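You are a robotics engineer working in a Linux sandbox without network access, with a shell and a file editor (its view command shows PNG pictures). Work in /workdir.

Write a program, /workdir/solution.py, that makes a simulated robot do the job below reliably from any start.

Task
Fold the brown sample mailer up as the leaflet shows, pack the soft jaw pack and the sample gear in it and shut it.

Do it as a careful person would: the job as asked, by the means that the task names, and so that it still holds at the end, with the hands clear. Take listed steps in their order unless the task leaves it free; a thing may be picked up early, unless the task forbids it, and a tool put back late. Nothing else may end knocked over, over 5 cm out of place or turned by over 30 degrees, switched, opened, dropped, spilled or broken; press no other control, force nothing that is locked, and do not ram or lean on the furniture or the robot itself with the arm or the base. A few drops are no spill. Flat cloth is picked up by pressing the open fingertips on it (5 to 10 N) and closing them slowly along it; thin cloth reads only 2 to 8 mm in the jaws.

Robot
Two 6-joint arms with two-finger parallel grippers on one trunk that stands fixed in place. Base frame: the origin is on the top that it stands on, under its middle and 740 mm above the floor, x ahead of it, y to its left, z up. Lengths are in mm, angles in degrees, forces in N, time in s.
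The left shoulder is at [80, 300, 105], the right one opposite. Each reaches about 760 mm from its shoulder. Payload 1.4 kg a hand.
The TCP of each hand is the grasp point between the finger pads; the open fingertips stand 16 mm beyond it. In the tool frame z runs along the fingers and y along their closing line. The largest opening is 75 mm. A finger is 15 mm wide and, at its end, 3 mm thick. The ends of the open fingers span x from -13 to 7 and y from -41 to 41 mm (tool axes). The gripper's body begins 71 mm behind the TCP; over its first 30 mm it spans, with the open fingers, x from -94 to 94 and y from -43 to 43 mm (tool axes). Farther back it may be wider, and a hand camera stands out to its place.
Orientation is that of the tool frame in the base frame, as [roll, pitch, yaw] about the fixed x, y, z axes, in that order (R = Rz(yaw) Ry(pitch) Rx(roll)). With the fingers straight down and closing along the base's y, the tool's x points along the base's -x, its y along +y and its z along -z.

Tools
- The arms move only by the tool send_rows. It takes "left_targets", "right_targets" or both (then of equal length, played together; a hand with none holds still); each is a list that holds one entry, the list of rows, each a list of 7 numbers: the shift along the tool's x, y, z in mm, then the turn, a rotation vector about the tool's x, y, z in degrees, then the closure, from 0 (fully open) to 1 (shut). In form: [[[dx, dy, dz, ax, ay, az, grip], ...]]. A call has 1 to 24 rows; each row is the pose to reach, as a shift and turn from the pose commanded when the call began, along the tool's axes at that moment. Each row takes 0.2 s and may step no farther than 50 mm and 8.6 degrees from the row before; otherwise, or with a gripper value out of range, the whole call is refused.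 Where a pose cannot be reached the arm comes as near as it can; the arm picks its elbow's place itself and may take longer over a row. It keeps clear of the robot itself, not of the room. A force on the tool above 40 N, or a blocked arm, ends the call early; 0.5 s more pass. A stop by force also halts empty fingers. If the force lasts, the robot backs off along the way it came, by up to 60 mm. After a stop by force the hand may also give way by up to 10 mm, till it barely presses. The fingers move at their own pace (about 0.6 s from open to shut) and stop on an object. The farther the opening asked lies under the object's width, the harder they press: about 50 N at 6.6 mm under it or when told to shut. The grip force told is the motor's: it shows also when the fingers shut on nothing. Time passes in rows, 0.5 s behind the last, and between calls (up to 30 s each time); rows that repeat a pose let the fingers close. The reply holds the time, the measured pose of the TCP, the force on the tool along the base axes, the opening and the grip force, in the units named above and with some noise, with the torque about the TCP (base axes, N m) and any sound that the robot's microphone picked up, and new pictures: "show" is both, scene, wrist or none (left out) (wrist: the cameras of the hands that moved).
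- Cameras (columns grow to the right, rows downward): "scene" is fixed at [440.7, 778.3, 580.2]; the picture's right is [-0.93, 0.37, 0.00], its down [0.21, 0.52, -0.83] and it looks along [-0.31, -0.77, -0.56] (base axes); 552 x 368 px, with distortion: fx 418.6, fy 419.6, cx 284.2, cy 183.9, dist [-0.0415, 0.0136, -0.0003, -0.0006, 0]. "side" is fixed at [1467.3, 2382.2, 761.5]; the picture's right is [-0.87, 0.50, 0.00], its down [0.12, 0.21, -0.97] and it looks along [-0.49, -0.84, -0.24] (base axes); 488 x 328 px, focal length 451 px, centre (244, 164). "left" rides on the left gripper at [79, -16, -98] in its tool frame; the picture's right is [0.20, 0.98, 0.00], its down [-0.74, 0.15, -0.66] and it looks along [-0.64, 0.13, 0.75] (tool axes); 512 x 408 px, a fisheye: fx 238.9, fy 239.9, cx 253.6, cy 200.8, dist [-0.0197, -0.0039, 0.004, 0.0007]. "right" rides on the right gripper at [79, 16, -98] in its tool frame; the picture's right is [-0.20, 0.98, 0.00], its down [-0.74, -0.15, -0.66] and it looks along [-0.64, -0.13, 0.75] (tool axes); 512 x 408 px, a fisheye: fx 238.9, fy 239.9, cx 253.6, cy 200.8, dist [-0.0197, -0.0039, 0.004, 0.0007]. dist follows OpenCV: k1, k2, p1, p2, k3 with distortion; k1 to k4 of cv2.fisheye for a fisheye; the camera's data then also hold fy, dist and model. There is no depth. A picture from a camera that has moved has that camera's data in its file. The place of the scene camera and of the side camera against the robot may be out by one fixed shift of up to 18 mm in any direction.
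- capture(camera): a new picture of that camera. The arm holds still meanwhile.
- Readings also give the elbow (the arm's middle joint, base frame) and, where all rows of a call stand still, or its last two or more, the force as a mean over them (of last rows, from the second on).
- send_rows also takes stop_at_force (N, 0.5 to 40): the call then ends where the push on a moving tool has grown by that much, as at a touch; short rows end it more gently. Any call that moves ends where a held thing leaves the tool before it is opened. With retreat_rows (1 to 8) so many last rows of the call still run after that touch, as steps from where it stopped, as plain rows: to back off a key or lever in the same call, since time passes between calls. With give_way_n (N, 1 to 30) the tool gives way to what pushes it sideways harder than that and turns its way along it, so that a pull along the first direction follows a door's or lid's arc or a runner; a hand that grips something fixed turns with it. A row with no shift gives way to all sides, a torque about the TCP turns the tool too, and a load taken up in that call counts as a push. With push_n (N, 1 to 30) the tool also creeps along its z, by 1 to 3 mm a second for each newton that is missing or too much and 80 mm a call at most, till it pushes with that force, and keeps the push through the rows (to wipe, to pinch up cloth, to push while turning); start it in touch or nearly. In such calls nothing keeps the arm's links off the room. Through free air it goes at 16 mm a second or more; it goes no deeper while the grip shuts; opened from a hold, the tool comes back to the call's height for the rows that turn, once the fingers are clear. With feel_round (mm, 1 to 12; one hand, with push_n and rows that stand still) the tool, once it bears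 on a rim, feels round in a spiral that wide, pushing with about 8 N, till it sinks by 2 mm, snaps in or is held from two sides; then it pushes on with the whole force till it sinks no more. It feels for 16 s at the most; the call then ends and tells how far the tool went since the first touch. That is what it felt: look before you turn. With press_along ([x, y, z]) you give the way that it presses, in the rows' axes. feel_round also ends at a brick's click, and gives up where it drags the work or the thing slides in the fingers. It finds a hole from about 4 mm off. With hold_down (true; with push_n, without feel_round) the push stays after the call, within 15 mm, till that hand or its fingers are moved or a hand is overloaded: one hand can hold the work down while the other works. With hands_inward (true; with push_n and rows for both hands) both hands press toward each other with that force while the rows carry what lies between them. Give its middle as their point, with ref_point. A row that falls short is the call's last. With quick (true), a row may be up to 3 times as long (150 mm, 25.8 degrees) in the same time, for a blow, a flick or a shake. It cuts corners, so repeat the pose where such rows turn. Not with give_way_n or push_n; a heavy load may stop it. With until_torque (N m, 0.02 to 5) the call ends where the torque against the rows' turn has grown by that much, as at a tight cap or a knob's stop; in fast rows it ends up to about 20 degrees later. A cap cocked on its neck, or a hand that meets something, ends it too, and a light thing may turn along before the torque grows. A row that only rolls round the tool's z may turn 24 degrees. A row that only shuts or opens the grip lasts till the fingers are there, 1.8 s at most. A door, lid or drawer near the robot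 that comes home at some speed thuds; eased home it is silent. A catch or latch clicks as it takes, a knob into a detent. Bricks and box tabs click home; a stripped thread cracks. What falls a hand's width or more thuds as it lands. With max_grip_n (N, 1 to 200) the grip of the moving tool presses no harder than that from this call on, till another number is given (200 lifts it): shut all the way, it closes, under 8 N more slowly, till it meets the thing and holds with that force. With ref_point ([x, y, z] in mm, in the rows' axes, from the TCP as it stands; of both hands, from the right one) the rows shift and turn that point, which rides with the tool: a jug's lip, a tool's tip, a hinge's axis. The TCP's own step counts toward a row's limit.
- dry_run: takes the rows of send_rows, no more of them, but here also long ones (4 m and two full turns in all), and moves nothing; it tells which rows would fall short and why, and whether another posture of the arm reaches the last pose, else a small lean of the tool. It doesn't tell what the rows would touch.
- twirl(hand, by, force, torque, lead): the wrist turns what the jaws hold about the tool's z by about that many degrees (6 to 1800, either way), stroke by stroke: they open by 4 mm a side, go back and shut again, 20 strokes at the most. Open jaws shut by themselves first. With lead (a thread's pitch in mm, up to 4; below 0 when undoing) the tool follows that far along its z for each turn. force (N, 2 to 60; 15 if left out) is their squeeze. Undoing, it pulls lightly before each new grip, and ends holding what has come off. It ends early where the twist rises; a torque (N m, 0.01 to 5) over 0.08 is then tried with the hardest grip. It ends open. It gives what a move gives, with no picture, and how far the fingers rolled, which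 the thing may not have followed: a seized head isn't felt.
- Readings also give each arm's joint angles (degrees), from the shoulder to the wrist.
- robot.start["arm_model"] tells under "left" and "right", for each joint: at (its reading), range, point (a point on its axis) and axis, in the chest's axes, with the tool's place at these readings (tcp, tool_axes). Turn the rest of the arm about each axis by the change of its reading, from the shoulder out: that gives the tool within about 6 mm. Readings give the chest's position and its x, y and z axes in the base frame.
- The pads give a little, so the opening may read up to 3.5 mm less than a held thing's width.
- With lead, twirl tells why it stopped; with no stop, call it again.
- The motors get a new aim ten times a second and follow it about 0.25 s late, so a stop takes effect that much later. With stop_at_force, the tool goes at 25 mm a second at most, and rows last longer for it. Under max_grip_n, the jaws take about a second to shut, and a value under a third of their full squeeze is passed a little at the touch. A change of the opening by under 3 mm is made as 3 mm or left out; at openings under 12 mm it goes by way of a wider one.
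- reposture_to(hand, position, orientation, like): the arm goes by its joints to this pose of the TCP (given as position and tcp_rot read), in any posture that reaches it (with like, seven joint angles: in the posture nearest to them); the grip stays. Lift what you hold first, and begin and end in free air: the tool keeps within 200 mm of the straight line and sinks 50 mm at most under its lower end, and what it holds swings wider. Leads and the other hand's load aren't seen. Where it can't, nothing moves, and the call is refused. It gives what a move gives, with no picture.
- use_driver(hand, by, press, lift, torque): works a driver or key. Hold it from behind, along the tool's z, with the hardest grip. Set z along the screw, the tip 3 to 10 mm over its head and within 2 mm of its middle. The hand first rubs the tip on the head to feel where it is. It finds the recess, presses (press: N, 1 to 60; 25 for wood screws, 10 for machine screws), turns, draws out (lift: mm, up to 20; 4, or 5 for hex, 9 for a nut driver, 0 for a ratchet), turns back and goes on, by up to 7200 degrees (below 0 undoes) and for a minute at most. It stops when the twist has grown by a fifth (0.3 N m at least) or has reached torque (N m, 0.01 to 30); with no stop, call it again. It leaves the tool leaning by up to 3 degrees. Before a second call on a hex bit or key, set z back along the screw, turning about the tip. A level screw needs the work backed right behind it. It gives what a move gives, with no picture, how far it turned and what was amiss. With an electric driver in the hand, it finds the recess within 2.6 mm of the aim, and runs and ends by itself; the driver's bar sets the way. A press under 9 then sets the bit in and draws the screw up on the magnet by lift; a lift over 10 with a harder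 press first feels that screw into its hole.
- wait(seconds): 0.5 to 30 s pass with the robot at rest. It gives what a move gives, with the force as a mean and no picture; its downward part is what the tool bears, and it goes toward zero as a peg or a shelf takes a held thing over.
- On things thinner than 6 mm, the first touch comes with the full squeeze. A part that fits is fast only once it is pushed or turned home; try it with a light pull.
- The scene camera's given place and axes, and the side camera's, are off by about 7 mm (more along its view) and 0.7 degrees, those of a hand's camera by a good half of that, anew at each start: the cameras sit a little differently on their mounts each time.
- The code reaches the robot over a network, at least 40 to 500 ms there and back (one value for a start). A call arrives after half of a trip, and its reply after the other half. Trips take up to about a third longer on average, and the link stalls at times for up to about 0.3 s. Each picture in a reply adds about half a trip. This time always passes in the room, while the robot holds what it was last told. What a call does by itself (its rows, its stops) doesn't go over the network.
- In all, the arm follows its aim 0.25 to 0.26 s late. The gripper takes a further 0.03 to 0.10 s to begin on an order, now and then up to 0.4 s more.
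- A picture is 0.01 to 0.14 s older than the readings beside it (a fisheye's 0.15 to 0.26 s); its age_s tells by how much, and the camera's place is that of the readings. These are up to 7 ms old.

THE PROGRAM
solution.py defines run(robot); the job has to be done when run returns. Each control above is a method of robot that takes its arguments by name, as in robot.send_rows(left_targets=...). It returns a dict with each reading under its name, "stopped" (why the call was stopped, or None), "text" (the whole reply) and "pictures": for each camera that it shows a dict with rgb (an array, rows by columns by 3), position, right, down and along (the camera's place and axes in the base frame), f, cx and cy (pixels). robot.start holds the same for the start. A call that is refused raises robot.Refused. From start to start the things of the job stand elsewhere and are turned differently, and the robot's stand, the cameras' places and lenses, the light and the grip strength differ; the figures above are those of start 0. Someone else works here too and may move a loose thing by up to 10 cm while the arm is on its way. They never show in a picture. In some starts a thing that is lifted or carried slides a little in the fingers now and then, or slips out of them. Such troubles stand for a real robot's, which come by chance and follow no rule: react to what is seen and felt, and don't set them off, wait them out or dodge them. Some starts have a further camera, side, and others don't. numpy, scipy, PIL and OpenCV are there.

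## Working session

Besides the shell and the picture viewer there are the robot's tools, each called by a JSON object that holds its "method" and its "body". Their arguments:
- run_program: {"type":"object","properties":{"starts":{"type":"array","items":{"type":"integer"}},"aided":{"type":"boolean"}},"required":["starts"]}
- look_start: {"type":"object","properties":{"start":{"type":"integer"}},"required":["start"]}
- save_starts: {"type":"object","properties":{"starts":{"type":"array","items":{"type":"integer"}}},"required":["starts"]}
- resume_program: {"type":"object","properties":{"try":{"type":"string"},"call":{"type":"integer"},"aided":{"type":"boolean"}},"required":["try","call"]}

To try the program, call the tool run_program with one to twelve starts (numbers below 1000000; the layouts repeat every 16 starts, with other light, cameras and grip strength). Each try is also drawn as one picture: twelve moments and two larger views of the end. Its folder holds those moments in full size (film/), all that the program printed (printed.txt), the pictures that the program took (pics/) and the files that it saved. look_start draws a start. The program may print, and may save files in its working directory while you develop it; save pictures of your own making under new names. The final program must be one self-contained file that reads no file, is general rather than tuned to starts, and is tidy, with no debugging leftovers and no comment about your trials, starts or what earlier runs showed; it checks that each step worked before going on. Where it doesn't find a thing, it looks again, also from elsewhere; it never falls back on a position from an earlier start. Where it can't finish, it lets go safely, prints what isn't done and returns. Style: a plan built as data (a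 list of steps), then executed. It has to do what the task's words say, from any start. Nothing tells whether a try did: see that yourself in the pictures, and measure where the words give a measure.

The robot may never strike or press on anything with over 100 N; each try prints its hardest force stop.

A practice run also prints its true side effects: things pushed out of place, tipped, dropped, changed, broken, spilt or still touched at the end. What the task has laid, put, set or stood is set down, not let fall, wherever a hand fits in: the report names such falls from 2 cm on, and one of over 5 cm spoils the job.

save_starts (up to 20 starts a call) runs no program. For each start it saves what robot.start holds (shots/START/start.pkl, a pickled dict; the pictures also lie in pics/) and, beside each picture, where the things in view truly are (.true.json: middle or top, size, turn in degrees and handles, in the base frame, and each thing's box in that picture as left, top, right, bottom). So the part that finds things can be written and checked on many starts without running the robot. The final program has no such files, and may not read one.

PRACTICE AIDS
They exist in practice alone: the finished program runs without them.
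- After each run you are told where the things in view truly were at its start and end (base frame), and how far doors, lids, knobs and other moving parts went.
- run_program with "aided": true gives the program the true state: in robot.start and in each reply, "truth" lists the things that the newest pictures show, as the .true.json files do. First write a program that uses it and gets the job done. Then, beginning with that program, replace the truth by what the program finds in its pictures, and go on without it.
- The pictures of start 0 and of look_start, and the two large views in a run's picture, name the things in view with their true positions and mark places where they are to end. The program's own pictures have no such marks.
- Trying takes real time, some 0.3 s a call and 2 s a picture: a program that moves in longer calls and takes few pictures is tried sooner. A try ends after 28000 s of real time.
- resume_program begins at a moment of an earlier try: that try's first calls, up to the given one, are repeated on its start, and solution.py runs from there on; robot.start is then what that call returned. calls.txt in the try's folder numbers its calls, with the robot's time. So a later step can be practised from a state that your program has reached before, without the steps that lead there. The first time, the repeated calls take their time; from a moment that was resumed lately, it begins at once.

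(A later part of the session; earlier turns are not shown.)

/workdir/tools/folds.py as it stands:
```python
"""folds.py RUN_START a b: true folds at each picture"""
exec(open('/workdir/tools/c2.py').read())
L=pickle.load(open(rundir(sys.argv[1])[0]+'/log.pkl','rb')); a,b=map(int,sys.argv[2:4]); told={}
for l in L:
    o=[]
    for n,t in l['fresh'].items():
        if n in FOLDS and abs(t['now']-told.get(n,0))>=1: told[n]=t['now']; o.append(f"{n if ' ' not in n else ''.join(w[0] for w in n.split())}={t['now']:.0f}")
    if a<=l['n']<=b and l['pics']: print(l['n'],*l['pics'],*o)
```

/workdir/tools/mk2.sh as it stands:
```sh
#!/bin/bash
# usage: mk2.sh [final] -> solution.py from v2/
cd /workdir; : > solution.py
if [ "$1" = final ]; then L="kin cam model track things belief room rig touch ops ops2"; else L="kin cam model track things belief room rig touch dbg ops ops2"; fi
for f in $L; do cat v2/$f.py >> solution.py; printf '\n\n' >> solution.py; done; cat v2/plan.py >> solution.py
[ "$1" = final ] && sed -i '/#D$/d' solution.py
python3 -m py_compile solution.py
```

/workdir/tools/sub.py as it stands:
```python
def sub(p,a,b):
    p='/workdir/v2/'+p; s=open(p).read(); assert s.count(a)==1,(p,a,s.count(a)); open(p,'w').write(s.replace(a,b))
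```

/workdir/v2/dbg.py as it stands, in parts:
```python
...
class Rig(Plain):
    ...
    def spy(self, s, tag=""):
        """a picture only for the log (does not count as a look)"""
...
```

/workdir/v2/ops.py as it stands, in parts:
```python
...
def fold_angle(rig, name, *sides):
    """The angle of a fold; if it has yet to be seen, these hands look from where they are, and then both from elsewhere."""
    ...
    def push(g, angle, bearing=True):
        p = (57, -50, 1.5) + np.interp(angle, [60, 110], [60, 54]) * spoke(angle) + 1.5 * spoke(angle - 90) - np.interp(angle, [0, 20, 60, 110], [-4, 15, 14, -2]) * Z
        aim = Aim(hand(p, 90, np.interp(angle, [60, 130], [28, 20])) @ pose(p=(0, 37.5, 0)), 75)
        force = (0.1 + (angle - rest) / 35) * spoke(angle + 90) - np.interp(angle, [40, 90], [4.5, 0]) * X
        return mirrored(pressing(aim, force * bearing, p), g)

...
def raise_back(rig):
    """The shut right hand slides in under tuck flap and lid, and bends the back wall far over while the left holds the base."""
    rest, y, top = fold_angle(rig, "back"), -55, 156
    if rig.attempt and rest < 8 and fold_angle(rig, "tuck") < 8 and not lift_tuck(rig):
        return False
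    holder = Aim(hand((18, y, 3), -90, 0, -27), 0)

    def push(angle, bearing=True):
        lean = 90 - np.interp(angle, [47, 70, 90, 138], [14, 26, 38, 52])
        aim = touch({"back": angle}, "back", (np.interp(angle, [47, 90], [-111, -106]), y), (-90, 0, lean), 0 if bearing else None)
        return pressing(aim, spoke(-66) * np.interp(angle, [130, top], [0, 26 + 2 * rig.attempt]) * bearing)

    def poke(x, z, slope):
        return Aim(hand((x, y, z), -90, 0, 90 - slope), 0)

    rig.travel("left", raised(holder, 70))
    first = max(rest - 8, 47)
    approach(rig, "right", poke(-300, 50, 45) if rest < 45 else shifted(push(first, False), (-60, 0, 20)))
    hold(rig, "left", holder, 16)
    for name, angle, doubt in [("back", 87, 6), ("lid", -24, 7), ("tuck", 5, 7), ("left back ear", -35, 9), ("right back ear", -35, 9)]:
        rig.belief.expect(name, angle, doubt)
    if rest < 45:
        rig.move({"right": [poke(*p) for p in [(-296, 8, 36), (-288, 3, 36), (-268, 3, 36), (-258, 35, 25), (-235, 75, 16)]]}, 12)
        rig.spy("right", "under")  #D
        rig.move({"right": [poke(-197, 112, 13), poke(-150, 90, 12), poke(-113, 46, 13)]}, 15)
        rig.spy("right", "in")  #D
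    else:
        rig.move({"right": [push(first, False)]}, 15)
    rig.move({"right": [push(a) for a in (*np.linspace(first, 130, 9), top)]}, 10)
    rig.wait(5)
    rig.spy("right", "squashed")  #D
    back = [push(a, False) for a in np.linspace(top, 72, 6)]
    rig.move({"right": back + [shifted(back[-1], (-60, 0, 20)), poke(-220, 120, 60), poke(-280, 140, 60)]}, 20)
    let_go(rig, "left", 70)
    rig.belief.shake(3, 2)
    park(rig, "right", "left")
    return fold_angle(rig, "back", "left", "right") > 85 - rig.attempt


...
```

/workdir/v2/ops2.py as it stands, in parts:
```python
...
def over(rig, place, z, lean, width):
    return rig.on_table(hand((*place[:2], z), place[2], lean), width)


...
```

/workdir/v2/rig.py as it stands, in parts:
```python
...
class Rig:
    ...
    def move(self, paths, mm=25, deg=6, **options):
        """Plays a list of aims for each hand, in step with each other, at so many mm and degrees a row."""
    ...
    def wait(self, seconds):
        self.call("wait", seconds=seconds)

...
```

```bash
cd /workdir && cat v2/model.py v2/room.py; cat /tmp/chain.py; cat tools/draw.py
```

```text
# ---------------------------------------------------------------- The mailer

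CARD = 3.0


def build_panels():
    """name: (parent, a point of the crease, the way out from it, outline on the flat blank)."""
    def whole(half):
        return half + [(x, -y) for x, y in reversed(half)]

    panels = {
        "base": (None, (0, 0), (1, 0), [(57, -98.3), (57, 98.3), (-57, 98.3), (-57, -98.3)]),
        "front": ("base", (57, 0), (1, 0), whole([(57, 95), (118, 95)])),
        "back": ("base", (-57, 0), (-1, 0), whole([(-57, 95), (-118.5, 95)])),
        "lid": ("back", (-118.5, 0), (-1, 0), whole([(-118.5, 87), (-228, 87)])),
        "tuck": ("lid", (-228, 0), (-1, 0), whole([(-228, 82.7), (-261.7, 82.5), (-271.5, 79.8), (-280.2, 70.9), (-283, 61)])),
    }
    ear = [(60.4, 95), (60.8, 145.8), (62, 147.7), (99.9, 147.7), (114.1, 122.7), (115.8, 95)]
    wing = [(-120.9, 87), (-123.6, 101), (-133.6, 115.1), (-150.9, 129.4), (-167.1, 139.2), (-203.1, 139.2), (-221.8, 87)]
    for side, s in SIGN.items():
        def put(name, parent, y, outline):
            panels[f"{side} {name}"] = (parent, (0, s * y), (0, s), [(a, s * b) for a, b in outline])

        put("outer", "base", 98.3, [(57.6, 98.3), (58, 159.5), (-58, 159.5), (-57.6, 98.3)])
        put("top", f"{side} outer", 159.5, [(54, 159.5), (54, 166.3), (-54, 166.3), (-54, 159.5)])
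        put("inner", f"{side} top", 166.3, [(54, 166.3), (51.1, 225.7), (-51.1, 225.7), (-54, 166.3)])
        put("front ear", "front", 95, ear)
        put("back ear", "back", 95, [(-a, b) for a, b in ear])
        put("wing", "lid", 87, wing)
    return {k: (p, np.array([*h, CARD / 2]), np.array([*u, 0.0]), np.array(o, float)) for k, (p, h, u, o) in panels.items()}


PANELS = build_panels()
NAMES = list(PANELS)


def borne_by(name):
    """The numbers of a panel and of all that hang on it."""
    return [NAMES.index(name)] + [i for n in NAMES if PANELS[n][0] == name for i in borne_by(n)]


def folded(angles):
    """For each panel, what takes its points on the flat blank to their place in the mailer's frame."""
    out = {}
    for name, (parent, hinge, way, _) in PANELS.items():
        if parent is None:
            out[name] = np.eye(4)
        elif not angles.get(name):
            out[name] = out[parent]
        else:
            R = rot(np.cross(way, Z), angles[name])
            out[name] = out[parent] @ pose(R, hinge - R @ hinge)
    return out


def depth_inside(outline, xy):
    """How far points lie inside a convex outline (below 0 outside)."""
    d = np.roll(outline, -1, 0) - outline
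    n = np.c_[-d[:, 1], d[:, 0]] / norm(d, axis=1)[:, None]
    n *= np.sign(((outline.mean(0) - outline) * n).sum(1))[:, None]
    return (xy @ n.T - (outline * n).sum(1)).min(-1)


def build_edges(step=4.0):
    """Points along the blank's edges and creases: their panel, the panel that the crease folds (0 for none), place, outward normal."""
    rows = []

    def add(panel, fold, a, b, inner):
        length = norm(b - a)
        n = np.array([b[1] - a[1], a[0] - b[0]]) / length
        n *= np.sign((a - inner) @ n)
        for t in np.arange(2.5, length - 2, step * (2 if fold else 1)):
            rows.append((panel, fold, *(a + (b - a) * t / length), *n))

    for i, (parent, _, _, outline) in list(enumerate(PANELS.values()))[1:]:
        for a, b in zip(outline, outline[1:]):
            add(i, 0, a, b, outline.mean(0))
        add(i, i, outline[-1], outline[0], outline.mean(0))
        add(NAMES.index(parent), i, outline[0], outline[-1], PANELS[parent][3].mean(0))
    for corner in ((1, 1), (1, -1), (-1, 1), (-1, -1)):
        slot = np.array([(18, 89.6), (18, 94.3), (42, 94.3), (42, 89.6), (18, 89.6)]) * corner
        for a, b in zip(slot, slot[1:]):
            add(0, 0, a, b, a + b - slot[:4].mean(0))
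    rows = np.array(rows)
    panel, fold, xy, normal = rows[:, 0].astype(int), rows[:, 1].astype(int), rows[:, 2:4], rows[:, 4:]
    joined = np.any([depth_inside(p[3], xy + 0.8 * normal) > 0 for p in PANELS.values()], 0) & (panel > 0)
    notch = (xy[:, 0] > 110) & (abs(xy[:, 1]) < 12)
    tab = (abs(xy[:, 1]) > 225) & (abs(abs(xy[:, 0]) - 30) < 12)
    keep = (fold > 0) | ~(joined | notch | tab)
    return panel[keep], fold[keep], np.c_[xy, 0 * fold][keep], np.c_[normal, 0 * fold][keep]


EDGE_PANEL, EDGE_FOLD, EDGE_PLACE, EDGE_NORMAL = build_edges()
# ---------------------------------------------------------------- Room to move


class Trouble(Exception):
    """A step has gone wrong; it may be tried again."""


def rod(a, b, radius):
    """Balls (x, y, z, radius) that stand for a rod."""
    count = int(norm(np.subtract(b, a)) / max(1.4 * radius, 9)) + 2
    return np.c_[np.linspace(a, b, count), np.full(count, radius)]


# Sections of a finger: z, how far its sloping edge stands out, half its thickness.
FINGER_SECTIONS = [(15, 5, 1.5), (4, 14, 2.5), (-7, 23, 4), (-20, 35, 6), (-35, 55, 9), (-51, 92, 11)]
FINGER_CORNERS = np.array([(x, y, z) for z, back, r in FINGER_SECTIONS for x in (-back, 7) for y in (0, 2 * r)])
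FINGER_BALLS = np.vstack([rod((r - back, r, z), (7 - r, r, z), r) for z, back, r in FINGER_SECTIONS])
HAND_BALLS = np.vstack([rod((-81, y, -74), (-6, y, -74), 14) for y in (-32, 0, 32)] + [rod((10, 0, -118), (60, 0, -110), 12), rod((84, -16, -108), (84, 16, -108), 17)])
LINK_BALLS = [(4, rod((-44, 0, -105), (-44, 0, -190), 31)), (2, rod((-30, 0, 74), (-80, 0, 74), 36)), (2, rod((0, -12, 0), (0, 12, 0), 36)),
              (1, rod((-60, 0, 40), (-60, 0, 245), 30)), (0, rod((0, 0, 0), (0, 0, 264), 36))]
FIXED_BALLS = np.vstack([rod((0, 0, 25), (0, 0, 50), 47), rod((0, 0, 90), (0, 0, 520), 22)] + [[(60, y, 20, 48), (60, y, 105, 68)] for y in (300, -300)])


def arm_balls(side, q, width):
    """For a stack of joint angles: the balls of fingers, hand, wrist (three parts), forearm and upper arm."""
    frames = links(side, q)
    finger = FINGER_BALLS + np.multiply.outer(width * np.ones(len(q)), (0, 0.5, 0, 0))[:, None]
    parts = [(4, np.concatenate([finger, finger * (1, -1, 1, 1)], 1)), (4, HAND_BALLS)] + LINK_BALLS
    out = []
    for link, balls in parts:
        balls = balls + np.zeros((len(q), 1, 1))
        balls[..., :3] = balls[..., :3] @ frames[link][:, :3, :3].transpose(0, 2, 1) + frames[link][:, None, :3, 3]
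        out.append(balls)
    return out


def ball_gaps(a, b):
    """How far each of the balls a is from the nearest of the balls b."""
    square = (a[..., :3] ** 2).sum(-1)[..., None] + (b[..., :3] ** 2).sum(-1)[..., None, :] - 2 * a[..., :3] @ b[..., :3].swapaxes(-1, -2)
    return (np.sqrt(abs(square)) - b[..., None, :, 3]).min(-1) - a[..., 3]


class Room:
    """What one arm has to keep clear of: the table with the things at its sides, the robot, these balls and the standing card."""

    def __init__(self, side, balls, mailer=np.eye(4), angles=()):
        self.side, self.balls = side, np.vstack([FIXED_BALLS, *balls])
        self.panels = [(inv(mailer @ F), PANELS[name][3]) for name, F in folded(dict(angles)).items() if abs(F - np.eye(4)).max() > 3]

    def gaps(self, q, width):
        """The gap round each ball of the arm, the fingers' first, for a stack of joint angles."""
        *parts, upper = arm_balls(self.side, q, width)
        balls = np.concatenate(parts, 1)
        P = balls[..., :3]
        gap = np.minimum(P[..., 2] - np.where(abs(P[..., 1]) > 350, 40, CARD), np.where(abs(P[..., 1]) < 300, P[..., 0] + 50, 999))
        for frame, outline in self.panels:
            p = moved(frame, P)
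            gap = np.minimum(gap, np.hypot(p[..., 2] - CARD / 2, np.minimum(depth_inside(outline, p[..., :2]), 0)) - CARD / 2)
        gap = np.minimum(gap - balls[..., 3], ball_gaps(balls, self.balls))
        own = ball_gaps(np.concatenate(parts[:2], 1), np.concatenate([parts[-1], upper], 1))
        gap[:, :own.shape[1]] = np.minimum(gap[:, :own.shape[1]], own + 10)
        return gap

    def ease(self, q, width):
        """How far these joint angles keep from the joints' limits, and all but the fingers from what is in the room."""
        limits = np.minimum(q - LO - (0, 50, 20, 0, 15, 0), HI - q - (0, 0, 20, 0, 15, 0)).min()
        return -999 if np.isnan(q).any() else min(limits, self.gaps(q, width)[:, 2 * len(FINGER_BALLS):].min())

    def route(self, qa, qb, widths):
        """Joint angles and openings along a clear way from qa to qb: straight, or bent at three knots by a random search."""
        times, rng = np.array([0, 0.2, 0.5, 0.8, 1]), np.random.default_rng(0)
        straight = qa + np.outer(times, qb - qa)

        def rate(knots):
            lengths = norm(np.diff(knots, axis=0) * (6, 6, 6, 4, 3.5, 2), axis=1) + 1
            t = np.interp(np.linspace(0, lengths.sum(), int(lengths.sum() / 14) + 3), np.r_[0, lengths.cumsum()], times)
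            q, width = np.array([np.interp(t, times, joint) for joint in knots.T]).T, np.interp(t, (0, 1), widths)
            gap = self.gaps(q, width)
            least = gap.min(1)
            wanted = np.minimum(18, np.minimum(least[0] + 0.1 * np.arange(len(t)) ** 2, least[-1] + 0.1 * np.arange(len(t))[::-1] ** 2))
            return (np.maximum(24 - gap, 0) ** 3).sum() / 400 + lengths.sum(), (least - wanted).min(), q, width

        best, centre = rate(straight), straight
        for turn in range(30):
            if best[1] > -1 - turn / 3:
                return best[2:]
            spread = 16 * 0.85 ** (turn % 10)
            tries = centre + np.pad(spread * (rng.normal(size=(16, 1, 6)) + rng.normal(size=(16, 3, 6))) * 0.7, ((0, 0), (1, 1), (0, 0)))
            tries[:, 1:-1] = np.clip(tries[:, 1:-1], LO + 7, HI - 7)
            rated = sorted(((rate(knots), knots) for knots in [centre, *tries]), key=lambda pair: pair[0][0])
            centre = np.average([knots for _, knots in rated[:3]], 0, (4, 2, 1))
            best = max([best, rated[0][0]], key=lambda result: result[1])
        raise Trouble(f"no clear way for the {self.side} hand")
exec(open('/workdir/tools/draw.py').read())
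from scipy.optimize import minimize
Ls=np.array([61.5,109.5,55]); K=CREASE*np.array([190,174,165]); W=np.array([.085,.135,.045])
def pts(a):
    c=np.radians(np.cumsum(a)); return np.vstack([(-57,1.5),(-57,1.5)+np.cumsum(np.c_[-np.cos(c),np.sin(c)]*Ls[:,None],0)])
def energy(a,rest):
    b=abs(a-rest); e=np.where(b<12,b*b/2,72+12*(b-12)+.21*(b-12)**2)
    P=pts(a); return (K*e).sum()*np.pi/180+(W*(P[1:,1]+P[:-1,1])/2).sum()/1000
def above(a,p):
    P=pts(a); best=None
    for A,B in zip(P,P[1:]):
        d=(B-A)/norm(B-A); t=np.clip((p-A)@d,0,norm(B-A)); v=p-A-t*d; n=np.array([d[1],-d[0]])
        if best is None or norm(v)<best[0]: best=(norm(v),-np.sign(v@n)*norm(v))
    return best[1]
def profile(x,z,s):
    u=np.array([-np.cos(np.radians(s)),np.sin(np.radians(s))]); n=np.array([u[1],-u[0]])
    return [np.array((x,z))+h*u+t*n for h,t in ((0,4),(16,7.5),(36,13.5),(56,22.5),(87,44.5))]
M=place_at(260,100,90)
def run(path,tuck=13):
    a=np.array([0,0,tuck],float); rest=a.copy(); passed=False
    for p0,p1 in zip(path,path[1:]):
      for t in np.linspace(0,1,5)[1:]:
        x,z,s=np.add(p0,np.subtract(p1,p0)*t); pr=profile(x,z,s)
        use=[p for p in pr[:5 if passed else 4] if norm(p-(-57,0))<222]
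        r=minimize(lambda a:1e3*energy(a,rest),a,constraints=[dict(type='ineq',fun=lambda a,p=p:above(a,p)) for p in use]+[dict(type='ineq',fun=lambda a:a[0])],method='SLSQP'); a=r.x
        end=pts(a)[-1]; u=np.array([-np.cos(np.radians(s)),np.sin(np.radians(s))]); n=np.array([u[1],-u[0]])
        d=end-pr[-1]; passed|=d@u>0
        q=ik('right',M@hand((x,-55,z),-90,0,90-s)@inv(TIP))
        print(f"{x:.0f},{z:.0f},{s:.0f}",a,f"end behind corner {d@u:.0f} above {d@n:.0f}",'r',round(norm(np.array((x,z))-(-57,1.5))),np.minimum(q-LO,HI-q).round())
print('old'); run([(-258,35,25),(-238,70,16),(-190,70,14),(-150,58,13),(-115,46,13)])
print('new'); run([(-258,35,25),(-235,75,14),(-195,115,10),(-150,92,10),(-115,48,13)])
"""orthographic sketches of hand + card"""
exec(open('/workdir/tools/c2.py').read())
def gaps(s,aim,angles,skip=(),M=place_at(285,0,180),lim=14):
    q=ik(s,M@aim.T@inv(TIP))[None]
    parts=arm_balls(s,q,aim.width); out={}
    F=folded(angles)
    for n in NAMES:
        if n in skip or abs(F[n]-np.eye(4)).max()<3: continue
        g=[]
        for b in (parts[0][0],np.concatenate(parts[1:-1],1)[0]):
            p=moved(inv(M@F[n]),b[:,:3]); g.append(round((np.hypot(p[:,2]-1.5,np.minimum(depth_inside(PANELS[n][3],p[:,:2]),0))-1.5-b[:,3]).min()))
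        if min(g)<lim: out[n]=tuple(g)
    return out, q[0].round()
def sketch(items,M=place_at(285,0,180),views=((0,1),(0,2),(1,2)),size=420,sc=1.1,centre=(-30,60,60)):
    ims=[]
    for s,aim,angles,text in items:
        q=ik(s,M@aim.T@inv(TIP))[None]; balls=np.concatenate(arm_balls(s,q,aim.width)[:-1],1)[0]; P=moved(inv(M),balls[:,:3]); F=folded(angles)
        for a,b in views:
            im=np.full((size,size,3),255,np.uint8); px=lambda p:np.c_[size/2+sc*(p[:,a]-centre[a]),size/2-sc*(p[:,b]-centre[b])].round().astype(np.int32)
            for c,r in zip(px(P),balls[:,3]): cv2.circle(im,tuple(map(int,c)),int(max(r*sc,1)),(170,170,170),1)
            for n in NAMES:
                o=PANELS[n][3]; cv2.polylines(im,[px(moved(F[n],np.c_[o,np.full(len(o),1.5)]))],True,(0,0,200) if 'ear' in n else (200,0,0) if 'wing' in n else (0,120,0),1)
            cv2.putText(im,f"{text} {'xyz'[a]}{'xyz'[b]}",(3,14),0,.5,(0,0,0),1); ims.append(im)
    montage(ims,len(views))
```

```bash
cd /workdir && python3 - <<'E'
exec(open('tools/sub.py').read())
sub('ops.py','''    """The shut right hand slides in under tuck flap and lid, and bends the back wall far over while the left holds the base."""''','''    """While the left hand holds the base, the shut right one swings tuck flap and lid up until they stay, and then bends the back wall far over."""''')
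sub('ops.py','''        lean = 90 - np.interp(angle, [47, 70, 90, 138], [14, 26, 38, 52])''','''        lean = 90 - np.interp(angle, [20, 35, 47, 70, 90, 138], [22, 17, 16, 26, 38, 52])''')
sub('ops.py','''(np.interp(angle, [47, 90], [-111, -106]), y)''','''(-106, y)''')
sub('ops.py','''    first = max(rest - 8, 47)
''','''    first = 20 if rest < 45 else rest - 8
''')
sub('ops.py','''        rig.move({"right": [poke(*p) for p in [(-296, 8, 36), (-288, 3, 36), (-268, 3, 36), (-258, 35, 25), (-235, 75, 16)]]}, 12)
        rig.spy("right", "under")  #D
        rig.move({"right": [poke(-197, 112, 13), poke(-150, 90, 12), poke(-113, 46, 13)]}, 15)
        rig.spy("right", "in")  #D
    else:
        rig.move({"right": [push(first, False)]}, 15)
    rig.move({"right": [push(a) for a in (*np.linspace(first, 130, 9), top)]}, 10)
''','''        rig.move({"right": [poke(*p) for p in [(-296, 8, 36), (-288, 3, 36), (-268, 3, 36), (-258, 35, 25), (-230, 72, 18)]]}, 12)
        rig.move({"right": [poke(*p) for p in [(-195, 102, 16), (-152, 128, 16), (-96, 150, 22), (-44, 150, 30)]]}, 15)
        rig.wait(3)
        rig.spy("right", "swung")  #D
        rig.move({"right": [poke(*p) for p in [(-96, 150, 22), (-160, 120, 16), (-205, 70, 16), (-200, 14, 24)]]})
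        rig.spy("right", "left")  #D
        rig.move({"right": [poke(-125, 14, 24)]}, 15)
    rig.move({"right": [push(first, False)]}, 15)
    rig.spy("right", "in")  #D
    rig.move({"right": [push(a) for a in (*np.linspace(first, 130, 12), top)]}, 10)
''')
sub('ops.py','''    return fold_angle(rig, "back", "left", "right") > 85 - rig.attempt''','''    return 85 - rig.attempt < fold_angle(rig, "back", "left", "right") < 97''')
E
tools/mk2.sh; cat resume.txt stop.txt; cat tools/mocksum.sh
```

```text
070_start5 6
7
#!/bin/bash
cd /workdir; tools/mk2.sh; LOUD=1 tools/mockall.sh; grep -E "^(Cou|Not|Trace|[A-Za-z]*Error)" /tmp/c.txt | cut -c1-150 | uniq | head -30; grep -c "folded, packed" /tmp/c.txt
grep -E "^   [a-z_<>]+:" /tmp/c.txt | sort | awk '{k=$1; if(!(k in c))e[k]=$0; c[k]++} END{for(k in c)print c[k],e[k]}' | sort -k2
```

{"method": "resume_program", "body": {"try": "070_start5", "call": 101, "aided": true}}

```text
start 5: the program ran to its end; ended at 252 s after 24 calls; force stops 0; side effects: none; picture: runs/072_start5/film.png
truly, at the start (base frame, mm): brown sample mailer middle [210.0, 63.0, 2.0], turned 111.0 degrees; soft jaw pack middle [283.0, 323.0, 10.0], turned -151.0 degrees; brown sample mailer inside top [207.0, 61.0, 3.0], turned 111.0 degrees; sample gear middle [297.0, -222.0, 9.0], turned 117.0 degrees; brown sample mailer right front ear middle [247.0, 206.0, 2.0], turned to -0.0 degrees (shut 90.0, open 0.0); thumb nut middle [265.0, -438.0, 7.0], turned 90.0 degrees; brown sample mailer left inner wall middle [281.0, -120.0, 2.0], turned to 0.0 degrees (shut 90.0, open 0.0); brown sample mailer front wall middle [291.0, 94.0, 2.0], turned to 0.0 degrees (shut 90.0, open 0.0); thumb nut middle [200.0, -438.0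, 7.0], turned 90.0 degrees; brown sample mailer left wall top middle [269.0, -89.0, 2.0], turned to 0.0 degrees (shut 90.0, open 0.0); brown sample mailer right wall top middle [152.0, 215.0, 2.0], turned to 0.0 degrees (shut 90.0, open 0.0); brown sample mailer right outer wall middle [164.0, 183.0, 2.0], turned to -0.0 degrees (shut 90.0, open 0.0); brown sample mailer right inner wall middle [140.0, 246.0, 2.0], turned to 0.0 degrees (shut 90.0, open 0.0); brown sample mailer left outer wall middle [257.0, -57.0, 2.0], turned to -0.0 degrees (shut 90.0, open 0.0); brown sample mailer left front ear middle [333.0, -18.0, 2.0], turned to -0.0 degrees (shut 90.0, open 0.0); saddle clamp middle [205.0, -518.0, 8.0], turned 97.0 degrees
truly, at the end (base frame, mm): brown sample mailer middle [255.0, 99.0, 2.0], turned 179.0 degrees; soft jaw pack middle [283.0, 347.0, 10.0], turned 179.0 degrees; brown sample mailer inside top [255.0, 95.0, 3.0], turned 179.0 degrees; sample gear middle [312.0, -391.0, 9.0], turned 120.0 degrees; brown sample mailer front wall middle [256.0, 165.0, 30.0], turned to 70.1 degrees (shut 90.0, open 0.0); thumb nut middle [265.0, -438.0, 7.0], turned 90.0 degrees; brown sample mailer left front ear middle [376.0, 164.0, 29.0], turned to -0.0 degrees (shut 90.0, open 0.0); thumb nut middle [200.0, -438.0, 7.0], turned 90.0 degrees; brown sample mailer right front ear middle [136.0, 166.0, 29.0], turned to -0.0 degrees (shut 90.0, open 0.0); saddle clamp middle [205.0, -518.0, 8.0], turned 97.0 degrees; brown sample mailer left outer wall middle [384.0, 97.0, 2.0], turned to 0.1 degrees (shut 90.0, open 0.0); brown sample mailer left wall top middle [418.0, 97.0, 2.0], turned to -0.0 degrees (shut 90.0, open 0.0); brown sample mailer back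 wall middle [255.0, 41.0, 32.0], turned to 88.6 degrees (shut 90.0, open 0.0); brown sample mailer lid middle [255.0, 16.0, 112.0], turned to -25.3 degrees (shut 90.0, open 0.0); brown sample mailer left inner wall middle [452.0, 97.0, 2.0], turned to -0.0 degrees (shut 90.0, open 0.0); brown sample mailer right outer wall middle [126.0, 100.0, 2.0], turned to 0.0 degrees (shut 90.0, open 0.0)
truly, parts that move: brown sample mailer right front ear turns from 90 (shut) to 0 (open) degrees: -0 at the start, -0 to -0 on the way, -0 at the end; brown sample mailer left inner wall turns from 90 (shut) to 0 (open) degrees: 0 at the start, 0 to 0 on the way, -0 at the end; brown sample mailer front wall turns from 90 (shut) to 0 (open) degrees: 0 at the start, 0 to 77.2 on the way, 70.1 at the end; brown sample mailer left wall top turns from 90 (shut) to 0 (open) degrees: 0 at the start, 0 to 0 on the way, -0 at the end; brown sample mailer right wall top turns from 90 (shut) to 0 (open) degrees: 0 at the start, 0 to 0 on the way, 0 at the end; brown sample mailer right outer wall turns from 90 (shut) to 0 (open) degrees: -0 at the start, -0 to 0.2 on the way, 0 at the end; brown sample mailer right inner wall turns from 90 (shut) to 0 (open) degrees: 0 at the start, 0 to 0 on the way, 0 at the end; brown sample mailer left outer wall turns from 90 (shut) to 0 (open) degrees: -0 at the start, -0.2 to 0.1 on the way, 0.1 at the end
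6@125 front=70[77] back=89 lid=-25 tuck=13[5?] lbe=-71[-37] rbe=-67[-35?] rw=-6[0] 
   111 swung r(-46,-54,149) e(-2,1,-1) w0.0 front=71 back=90 lid=8 tuck=16 
   113 left r(-200,-53,12) e(0,2,-2) w0.0 back=44 lid=1 
   116 in r(-105,-53,10) e(1,2,-2) w0.0  
   119 squashed r(-16,-55,16) e(-3,-0,-7) w0.0 back=159 lid=-52 tuck=13 lbe=-71 rbe=-67 rw=-6
real 85s cpu 5s
```

```bash
cd /workdir && echo "070_start3 6" > resume.txt && echo 13 > stop.txt && python3 tools/folds.py 72_5 108 125 | tail -20
```

```text
111 right lid=8 front=71 tuck=16 back=90
113 right lid=1 back=44
116 right
119 right rbe=-67 back=159 lid=-52 rw=-6 tuck=13 lbe=-71
125 left back=89 lid=-25
```

{"method": "resume_program", "body": {"try": "070_start3", "call": 119, "aided": true}}

```text
start 3: the program ran to its end; ended at 681 s after 208 calls; force stops 0; side effects: none; picture: runs/073_start3/film.png
truly, at the start (base frame, mm): brown sample mailer middle [214.0, -4.0, 2.0], turned 85.0 degrees; soft jaw pack middle [326.0, 276.0, 10.0], turned 1.0 degrees; brown sample mailer inside top [210.0, -4.0, 3.0], turned 85.0 degrees; sample gear middle [291.0, -317.0, 9.0], turned 124.0 degrees; brown sample mailer right inner wall middle [232.0, 191.0, 2.0], turned to 0.0 degrees (shut 90.0, open 0.0); brown sample mailer left front ear middle [288.0, -131.0, 2.0], turned to -0.0 degrees (shut 90.0, open 0.0); thumb nut middle [315.0, -488.0, 7.0], turned 90.0 degrees; brown sample mailer right front ear middle [310.0, 107.0, 2.0], turned to -0.0 degrees (shut 90.0, open 0.0); brown sample mailer right wall top middle [229.0, 158.0, 2.0], turned to 0.0 degrees (shut 90.0, open 0.0); brown sample mailer left inner wall middle [196.0, -199.0, 2.0], turned to 0.0 degrees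 (shut 90.0, open 0.0); thumb nut middle [250.0, -488.0, 7.0], turned 90.0 degrees; brown sample mailer left wall top middle [199.0, -166.0, 2.0], turned to 0.0 degrees (shut 90.0, open 0.0); brown sample mailer right outer wall middle [226.0, 124.0, 2.0], turned to -0.0 degrees (shut 90.0, open 0.0); brown sample mailer left outer wall middle [202.0, -132.0, 2.0], turned to -0.0 degrees (shut 90.0, open 0.0); knurled work stop middle [210.0, 485.0, 7.0], turned 90.0 degrees; ribbed hand grip middle [165.0, -479.0, 24.0], turned 90.0 degrees
truly, at the end (base frame, mm): brown sample mailer middle [264.0, 2.0, 2.0], turned -86.0 degrees; soft jaw pack middle [286.0, 360.0, 10.0], turned -1.0 degrees; brown sample mailer inside top [268.0, 3.0, 3.0], turned -86.0 degrees; sample gear middle [291.0, -317.0, 9.0], turned 124.0 degrees; brown sample mailer right front ear middle [231.0, -97.0, 36.0], turned to 86.5 degrees (shut 90.0, open 0.0); brown sample mailer right back ear middle [302.0, -91.0, 31.0], turned to 89.1 degrees (shut 90.0, open 0.0); brown sample mailer right lid wing middle [353.0, -101.0, 113.0], turned to 0.6 degrees (shut 90.0, open 0.0); brown sample mailer front wall middle [200.0, -2.0, 31.0], turned to 76.2 degrees (shut 90.0, open 0.0); brown sample mailer right outer wall middle [272.0, -126.0, 2.0], turned to 0.7 degrees (shut 90.0, open 0.0); brown sample mailer right wall top middle [275.0, -160.0, 2.0], turned to -0.3 degrees (shut 90.0, open 0.0); brown sample mailer lid middle [345.0, 8.0, 112.0], turned to -24.8 degrees (shut 90.0, open 0.0); brown sample mailer right inner wall middle [277.0, -193.0, 9.0], turned to 13.0 degrees (shut 90.0, open 0.0); brown sample mailer back wall middle [321.0, 6.0, 32.0], turned to 88.8 degrees (shut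 90.0, open 0.0); brown sample mailer left wall top middle [254.0, 138.0, 53.0], turned to 32.9 degrees (shut 90.0, open 0.0); brown sample mailer left lid wing middle [338.0, 117.0, 112.0], turned to -0.9 degrees (shut 90.0, open 0.0); brown sample mailer tuck flap middle [374.0, 10.0, 188.0], turned to 14.2 degrees (shut 90.0, open 0.0)
truly, parts that move: brown sample mailer right inner wall turns from 90 (shut) to 0 (open) degrees: 0 at the start, 0 to 31.4 on the way, 13 at the end; brown sample mailer left front ear turns from 90 (shut) to 0 (open) degrees: -0 at the start, -0 to 152.1 on the way, 87.7 at the end; brown sample mailer right front ear turns from 90 (shut) to 0 (open) degrees: -0 at the start, -0 to 149.8 on the way, 86.5 at the end; brown sample mailer right wall top turns from 90 (shut) to 0 (open) degrees: 0 at the start, -0.9 to 1.4 on the way, -0.3 at the end; brown sample mailer left inner wall turns from 90 (shut) to 0 (open) degrees: 0 at the start, 0 to 126.1 on the way, 73.8 at the end; brown sample mailer left wall top turns from 90 (shut) to 0 (open) degrees: 0 at the start, -0.8 to 60.6 on the way, 32.9 at the end; brown sample mailer right outer wall turns from 90 (shut) to 0 (open) degrees: -0 at the start, -0.2 to 2.6 on the way, 0.7 at the end; brown sample mailer left outer wall turns from 90 (shut) to 0 (open) degrees: -0 at the start, -0.2 to 90.6 on the way, 51.9 at the end
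6@143 Merr[8.1 1.4 0.3] tilt0 front=70[75] back=88 lid=-25 lbe=-70[-37] rbe=-67[-35?] rw=-6[0] 
   129 swung r(-45,-55,149) e(-1,-0,-1) w0.0 front=71 back=91 lid=8 
   131 left r(-200,-51,11) e(-0,4,-3) w0.0 back=44 lid=1 
   134 in r(-106,-54,9) e(-1,1,-2) w0.0  
   137 squashed r(-16,-56,16) e(-3,-1,-7) w0.0 back=159 lid=-51 tuck=14 lbe=-70 rbe=-67 rw=-6
7@171 Merr[8.3 1.7 0.2] tilt0 front=76 back=82 lbe=-34 ri=13 rbe=-36 rw=-1 carry left [-1, 35, 8] 15/23 carry right [-1, -35, 8] 5/5 at-2.9 at-6.8 w54.3 z0.5 w54.3 g9.6
8@182 li=13 at-3.3 w53.8 z-0.1 w53.6 g11.5
9@202 Merr[ 9.4  0.  -0.2] tilt0 front=66 lfe=86 lbe=91
10@222 Merr[ 9.5  0.6 -0.1] tilt0 back=69 rfe=88 rbe=89
  failed 271 Merr[14.9 -1.6 -0.9] tilt0 front=76[70?] back=81[89] ro=90[50?] rt=32 ri=72[70?] 
   235 righted r(-23,97,24) e(-7,1,8) w2.5 front=89 back=76 
   241 clamped r(-2,98,13) e(-0,2,-1) w2.3 lfe=89 lbe=89 walls 87.1 89.1 
   246 roll5 l(27,-104,70) e(0,-1,-1) w60.7 ro=90 rt=6 ri=21 
   248 roll9 l(16,-81,33) e(-2,14,7) w31.7 rt=50 ri=96 
   251 pushed l(16,-87,30) e(2,8,10) w21.6 rt=48 ri=110 
   254 pushed l(14,-90,23) e(-0,5,4) w14.3 back=79 ri=122 
   257 pushed l(16,-96,15) e(2,-1,-2) w9.9 lfe=87 lbe=86 rt=57 rfe=90 
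   260 pushed l(18,-99,14) e(4,-4,-2) w9.0 rt=59 ri=120 
   263 pushed l(18,-100,13) e(4,-5,-1) w9.0  
   266 pushed l(17,-99,11) e(3,-4,-1) w9.0  271l:0.34/151
  failed 326 Merr[ 9.9 -3.2  0.5] tilt0 front=76 back=89 rt=33 rfe=90[85] 273l:0.34/151 274r:0.38/232 279l:0.58/425 
   288 righted r(-21,97,22) e(3,1,-6) w2.5 front=87 back=87 lbe=89 ro=52 rfe=88 rbe=85 
   294 clamped r(-1,98,13) e(1,1,-1) w2.3  walls 86.8 87.5 
   300 roll5 l(28,-105,70) e(2,-1,-2) w61.2 ro=62 
   302 roll9 l(19,-75,43) e(1,20,17) w47.1 ro=89 rt=9 ri=113 rbe=109 303!stopped in row 4 (left hand): the held thing left the tool; the comman 
   306 pushed l(16,-93,23) e(2,2,3) w9.0 back=89 lfe=89 rt=60 ri=120 rfe=90 rbe=90 
   309 pushed l(18,-93,21) e(4,2,3) w9.0  
   312 pushed l(19,-93,19) e(5,2,2) w9.0  
   315 pushed l(20,-94,17) e(6,1,1) w9.0  
   318 pushed l(21,-96,16) e(7,-1,2) w9.0  
   321 pushed l(20,-97,14) e(6,-2,2) w9.0 
Not done: roll in the first side; roll in the second side; pack the soft jaw pack; pack the sample gear; fold in the first wing; fold in the second wing; bend the tuck flap; shut the lid.
real 784s cpu 28s
```

```bash
cd /workdir && python3 tools/folds.py 73_3 143 330; cat runs/070_start6/printed.txt | cut -c1-260
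```

```text
143 left back=88 lid=-25
145 left rw=-1 rbe=-36
150 left front=76 back=84
154 right lbe=-37
159 right back=82 lbe=-34
162 left
171 left ri=13
174 right
182 right li=13
185 left
193 right back=80 lbe=91
200 right front=66 lfe=86
205 right
213 left back=69 rbe=89
220 left front=64 rfe=88
226 left
231 right front=87 back=70
235 right lbe=89 front=89 back=76
241 right lfe=89 front=88
243 left
246 left lfe=90 rt=6 ri=21 rfe=90 ro=90
248 left ri=96 rt=50 rbe=90
251 left ri=110 rt=48 rbe=89 back=78
254 left ri=122 lfe=88 rt=49 lbe=88 front=90 back=79
257 left lfe=87 rt=57 lbe=86 back=80
260 left ri=120 rt=59
263 left
266 left
271 left front=76 rt=32 rfe=88 ri=72
273 left ro=52 rbe=85
274 right
276 left
279 left
284 right front=87
288 right lbe=89 back=87
294 right lfe=88 lbe=88
297 left
300 left ro=62
302 left rfe=89 ri=113 rt=9 ro=89 rbe=109 front=88 back=89
306 left lfe=89 ri=120 ro=90 lbe=90 rt=60 rbe=90
309 left
312 left
315 left
318 left
321 left
326 left lfe=86 front=76 rt=33
0@30 Merr[14.9  1.5  0.8] tilt0 4l:0.48/394 4l:0.48/394 6l:0.41/425 6l:0.41/425 8l:0.50/387 10l:0.51/366 12l:0.49/425 14l:0.49/327 16l:0.37/375 29l:0.52/380
1@32 Merr[14.9  1.5  0.8] tilt0
2@53 Merr[14.9  1.5  0.8] tilt0 gear 0.95 [-2.  0.] aside [ 300. -390.   -4.]
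3@62 Merr[16.   0.5  1.3] tilt0 front=17 right -70.0 1 w61.0 at-5.2 w58.3 z-0.1 w57.6 g13.9
4@76 Merr[12.5  0.8  0.5] tilt0 front=78 
   69 butt r(74,-53,6) e(-4,-3,1) w74.9 front=22 
   71 50 r(56,-53,31) e(-3,-3,-1) w74.9 front=50 76l:0.57/402
  failed 94 Merr[11.7 -2.8 -0.1] tilt0 carry left [-1, -45, 20] 28/28 79l:0.53/347 85l:0.58/354 w55.8 at1.6 w46.6 z0.7 w45.6 g0.1 94l:0.59/125
Could not lift the tuck flap yet: a pose was out of reach.
  99 Merr[12.1 -2.3 -0.1] tilt0 97!left hand out of reach, approached as far as the arm can: row 2 (row 2
5@115 Merr[13.2  0.1  0. ] tilt0 tuck=13 105l:0.41/358 105l:0.39/358 w55.4 at-0.8 w49.2 z0.9 w49.0 g11.0 115l:0.57/128
6@132 Merr[12.  1.  1.] tilt0 front=72[78] back=89 lid=-28 tuck=12[5?] lbe=-73[-41] rbe=-66[-35?] rw=-5[0] 
   126 squashed r(0,-56,21) e(13,-1,-3) w0.0 front=73 back=160 lid=-55 lbe=-73 rbe=-66 rw=-5
7@158 Merr[11.5  4.7  1.8] tilt0 front=78 back=83 lbe=-37[-41] ri=13 rbe=-36 rw=-1 carry left [-1, 35, 8] 13/21 carry right [-1, -35, 8] 5/5 w59.0 at-3.7 w56.3 z0.3 w56.0 g15.3
8@168 Merr[9.4 1.5 1.3] tilt0 li=12 w58.2 at-2.1 w54.2 z0.4 w54.2 g8.4
  failed 188 Merr[14.7  3.2  1.2] tilt0 front=66 back=88 lfe=90 lbe=8 lw=-24 rbe=-33
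9@201 Merr[14.8  4.3  1.2] tilt0 back=80 lbe=87
  failed 221 Merr[15.2  3.6  1. ] tilt0 back=72 rfe=92 rbe=83 rw=-19
10@234 Merr[14.4  3.5  1. ] tilt0 tuck=12 rbe=90 rw=-19[-5?]
Could not roll in the first side yet: stopped in row 3 (right hand): the force on the tool passed its limit at 40 N (the readings are from after the stop); the commanded pose is now the measured one.
  266 Merr[16.7  4.8  0.1] tilt0 ro=89[50?] rt=81[-0] ri=86[15] rw=-19 
   247 righted r(-16,97,14) e(1,0,-4) w2.5 front=87 back=92 lbe=89 
   253 clamped r(-2,97,13) e(0,0,-1) w2.2 back=90 walls 87.3 89.7 
   258 roll5 l(27,-105,70) e(0,-2,-1) w60.7 ro=90 rt=6 ri=21 
   260 roll9 l(17,-86,29) e(-1,9,3) w25.0 rt=98 ri=62 rfe=90 
   263 pushed l(17,-90,28) e(3,5,8) w17.0 rt=81 ri=86 264!stopped in row 3 (right hand): the force on the tool passed its limit 
11@323 Merr[15.8  3.8  1. ] tilt0 ro=90 rt=80 ri=99 283l:0.47/369 
   293 righted r(-23,97,24) e(1,0,-4) w2.5 rt=78 ri=101 
   299 clamped r(-0,97,13) e(2,0,-1) w2.2  301l:0.45/423 walls 86.5 92.1 
   305 roll5 l(27,-103,72) e(0,1,0) w61.0  
   307 roll9 l(19,-90,25) e(1,5,-1) w19.0  
   310 pushed l(19,-94,21) e(5,1,1) w9.4  
   313 pushed l(19,-94,19) e(5,1,1) w9.4  314!heard: click, click 
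   316 pushed l(19,-95,17) e(5,0,0) w9.4 
12@350 Merr[16.7  0.3  0.8] tilt0 walls 89.1 91.4 
   334 roll5 r(29,103,71) e(2,-0,0) w61.1 lo=90 lt=8 li=22 
   336 roll9 r(18,88,30) e(-0,-7,4) w21.2 lt=98 li=63 
   339 pushed r(17,91,28) e(3,-4,8) w18.6 lt=88 li=77 341!heard: click, click 
   342 pushed r(16,95,21) e(2,-0,2) w9.4 lt=84 li=97
13@369 Merr[12.6  4.1  1.3] tilt0 pack 0.83 [ 5. -5.] z52 w44.8 inside 0.87
14@388 Merr[14.   4.3  1.2] tilt0 gear 0.96 [0. 0.] z52 w52.2 inside 0.92
15@404 Merr[15.6  3.2  0.8] tilt0 lid=-22 tuck=9 lw=90 
   400 wing held r(-60,60,131) e(5,1,-2) w18.1 lid=-12 tuck=3 lw=157
Could not fold in the second wing yet: the right hand cannot reach [ 393. -112.  209.].
  405 Merr[15.6  3.2  0.8] tilt0
Could not fold in the second wing yet: the right hand cannot reach [ 394. -113.  209.].
  409 Merr[15.6  2.   0.7] tilt0
Not done: fold in the second wing; bend the tuck flap; shut the lid.
real 1965s cpu 70s
```

```bash
cd /workdir && cat tools/trace.py tools/folds.py tools/show2.py; python3 tools/trace.py 73_3 202 245
```

```text
"""trace.py RUN_START a b: where the fingertips were (mailer frame by belief) after each call"""
exec(open('/workdir/tools/c2.py').read())
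L=pickle.load(open(rundir(sys.argv[1])[0]+'/log.pkl','rb')); a,b=map(int,sys.argv[2:4]); last={}; before={}
v=lambda a:",".join(f"{x:.0f}" for x in a)
for l in L:
    last.update(l['d'])
    if not a<=l['n']<=b: continue
    B=Belief(l['mounts']); B.x=l['x']; o=[]
    for s in SIDES:
        q=ik(s,reading(last,s)); T=inv(B.mailer())@B.tool(s,q)@TIP; A=inv(B.mailer())@B.tool(s,l['goal'][s])@TIP
        if s in before and abs(before[s]-q).max()<0.3 and s not in l['pics']: continue
        before[s]=q
        o.append(f"{s[0]}({v(T[:3,3])}) e({v((T-A)[:3,3])}) w{last[s+'_gripper_width']:.0f} g{last[s+'_grasp_force']:.0f} F({v(np.array(last[s+'_contact_force'])@B.mailer()[:3,:3])})")
    f=l.get('fits'); M=l['fresh'].get('M')
    print(l['n'],l['name'][:4],*o,*([f"fit {x[1]:.2f}/{x[2]}" for x in f] if f else []),f"M({v(B.place())})" if l['pics'] else '',f"true({v([*M['centre'][:2],M['yaw']-90])})" if M else '',*[x[:150] for x in l['d']['text'].split('\n') if any(w in x for w in ('stopped','heard','out of reach'))])
"""folds.py RUN_START a b: true folds at each picture"""
exec(open('/workdir/tools/c2.py').read())
L=pickle.load(open(rundir(sys.argv[1])[0]+'/log.pkl','rb')); a,b=map(int,sys.argv[2:4]); told={}
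for l in L:
    o=[]
    for n,t in l['fresh'].items():
        if n in FOLDS and abs(t['now']-told.get(n,0))>=1: told[n]=t['now']; o.append(f"{n if ' ' not in n else ''.join(w[0] for w in n.split())}={t['now']:.0f}")
    if a<=l['n']<=b and l['pics']: print(l['n'],*l['pics'],*o)
"""show2.py cols scale [ov] RUN_START n n ... RUN_START n ...: hand pictures -> pics/m.png"""
exec(open('/workdir/tools/c2.py').read())
cols,sc=int(sys.argv[1]),float(sys.argv[2]); A=sys.argv[3:]; ims=[]; crop=[30,0,480,408]
for a in A:
    if a.startswith('crop='): crop=list(map(int,a[5:].split(',')))
    elif '_' in a: S={f['n']:f for f in shots(rundir(a)[0])}; r=a
    elif a.isdigit():
        v,B=S[int(a)]['make'](after=True); im=overlay(v,B if 'ov' in A else None,sc)
        ims.append(label(im[int(crop[1]*sc):int(crop[3]*sc),int(crop[0]*sc):int(crop[2]*sc)].copy(),f'{r} {a} {v.side}'))
montage(ims,cols)
202 send l(16,-79,115) e(-0,0,2) w0 g0 F(1,-0,-1) r(34,137,108) e(0,0,3) w0 g0 F(0,-1,-1)  
203 send l(-15,-303,120) e(3,1,-0) w74 g0 F(-1,-1,0)  
204 send r(16,77,114) e(-0,-2,1) w0 g0 F(1,1,0)  
205 capt r(16,77,114) e(-0,-2,1) w0 g0 F(1,1,0) fit 0.94/486 M(286,-4,181) true(277,-4,-179)
206 send r(6,30,25) e(-0,1,-3) w0 g0 F(-1,0,2)  
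207 send r(4,33,3) e(-2,4,-0) w0 g0 F(2,1,20)  
208 send l(-120,-168,43) e(-2,1,1) w21 g0 F(-2,-0,0)  
209 send l(-116,-123,27) e(2,1,-3) w0 g0 F(-1,-0,-0)  
210 send l(-45,-55,34) e(-5,4,4) w0 g0 F(1,-2,0)  
211 wait  
212 send l(-14,-138,105) e(0,-1,1) w0 g0 F(-1,0,1)  
213 capt l(-14,-138,105) e(0,-1,1) w0 g0 F(-1,0,1) fit 0.90/337 M(286,-4,181) true(278,-4,-179)
214 send l(71,-141,94) e(-31,3,-9) w0 g0 F(-0,1,1)  
215 send l(101,-144,104) e(-1,0,1) w0 g0 F(1,0,-2)  
216 send l(92,-140,20) e(2,-2,-1) w0 g0 F(1,0,1)  
217 send l(45,-64,31) e(4,-0,-4) w0 g0 F(-1,-0,0)  
218 wait  
219 send l(39,-136,112) e(0,1,2) w0 g0 F(1,-0,-1)  
220 capt l(39,-136,112) e(0,1,2) w0 g0 F(1,-0,-1) fit 0.87/455 M(287,-3,181) true(278,-4,-179)
221 send r(6,30,45) e(-2,0,2) w0 g0 F(1,0,-0)  
222 send r(15,79,115) e(-1,-0,2) w0 g0 F(0,0,-1)  
223 send l(-19,-302,120) e(-1,1,-0) w75 g0 F(0,0,-0)  
224 send r(-7,297,119) e(1,0,-1) w75 g0 F(0,-0,0)  
225 send l(94,-65,76) e(1,-1,-0) w30 g0 F(1,1,0)  
226 capt l(94,-65,76) e(1,-1,-0) w30 g0 F(1,1,0) fit 0.86/440 M(287,-3,181) true(278,-3,-179)
227 send l(72,-32,29) e(-0,-2,-3) w30 g0 F(1,-0,1)  
228 send l(71,-32,29) e(-1,-2,-3) w2 g35 F(0,2,1)  
229 send l(59,-36,30) e(0,-6,-6) w2 g36 F(1,-1,10)  
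230 send r(-28,95,85) e(-2,-1,-0) w30 g0 F(-0,0,1)  
231 capt r(-28,95,85) e(-2,-1,-0) w30 g0 F(-0,0,1) fit 0.88/399 M(287,-4,181) true(277,-3,-179)
232 send r(-25,96,28) e(1,-1,-2) w30 g0 F(-1,1,1)  
233 send r(-25,96,27) e(1,-1,-3) w2 g16 F(1,-1,0)  
234 send r(-23,97,24) e(-7,1,8) w2 g16 F(-4,-1,12)  
235 capt r(-23,97,24) e(-7,1,8) w2 g16 F(-4,-1,12) M(286,-1,181) true(276,-3,-179)
236 send r(-19,97,18) e(-2,1,2) w20 g0 F(1,-0,-0)  
237 send r(-2,98,14) e(-0,1,0) w20 g0 F(1,0,-0)  
238 send  
239 send  
240 send l(60,-65,90) e(-1,-0,1) w30 g0 F(0,0,-2)  
241 capt r(-2,98,13) e(-0,2,-1) w2 g58 F(-0,-1,11) M(286,-1,181) true(276,-3,-179)
242 send l(18,-242,54) e(3,0,-1) w0 g0 F(-0,-0,0)  
243 capt l(18,-242,54) e(3,0,-1) w0 g0 F(-0,-0,0) fit 0.62/473 M(286,-1,181) true(276,-3,-179)
244 send l(16,-242,3) e(1,-0,-2) w0 g0 F(1,-0,0)  
245 send l(27,-104,70) e(0,-1,-1) w61 g0 F(-1,-2,0)  
```

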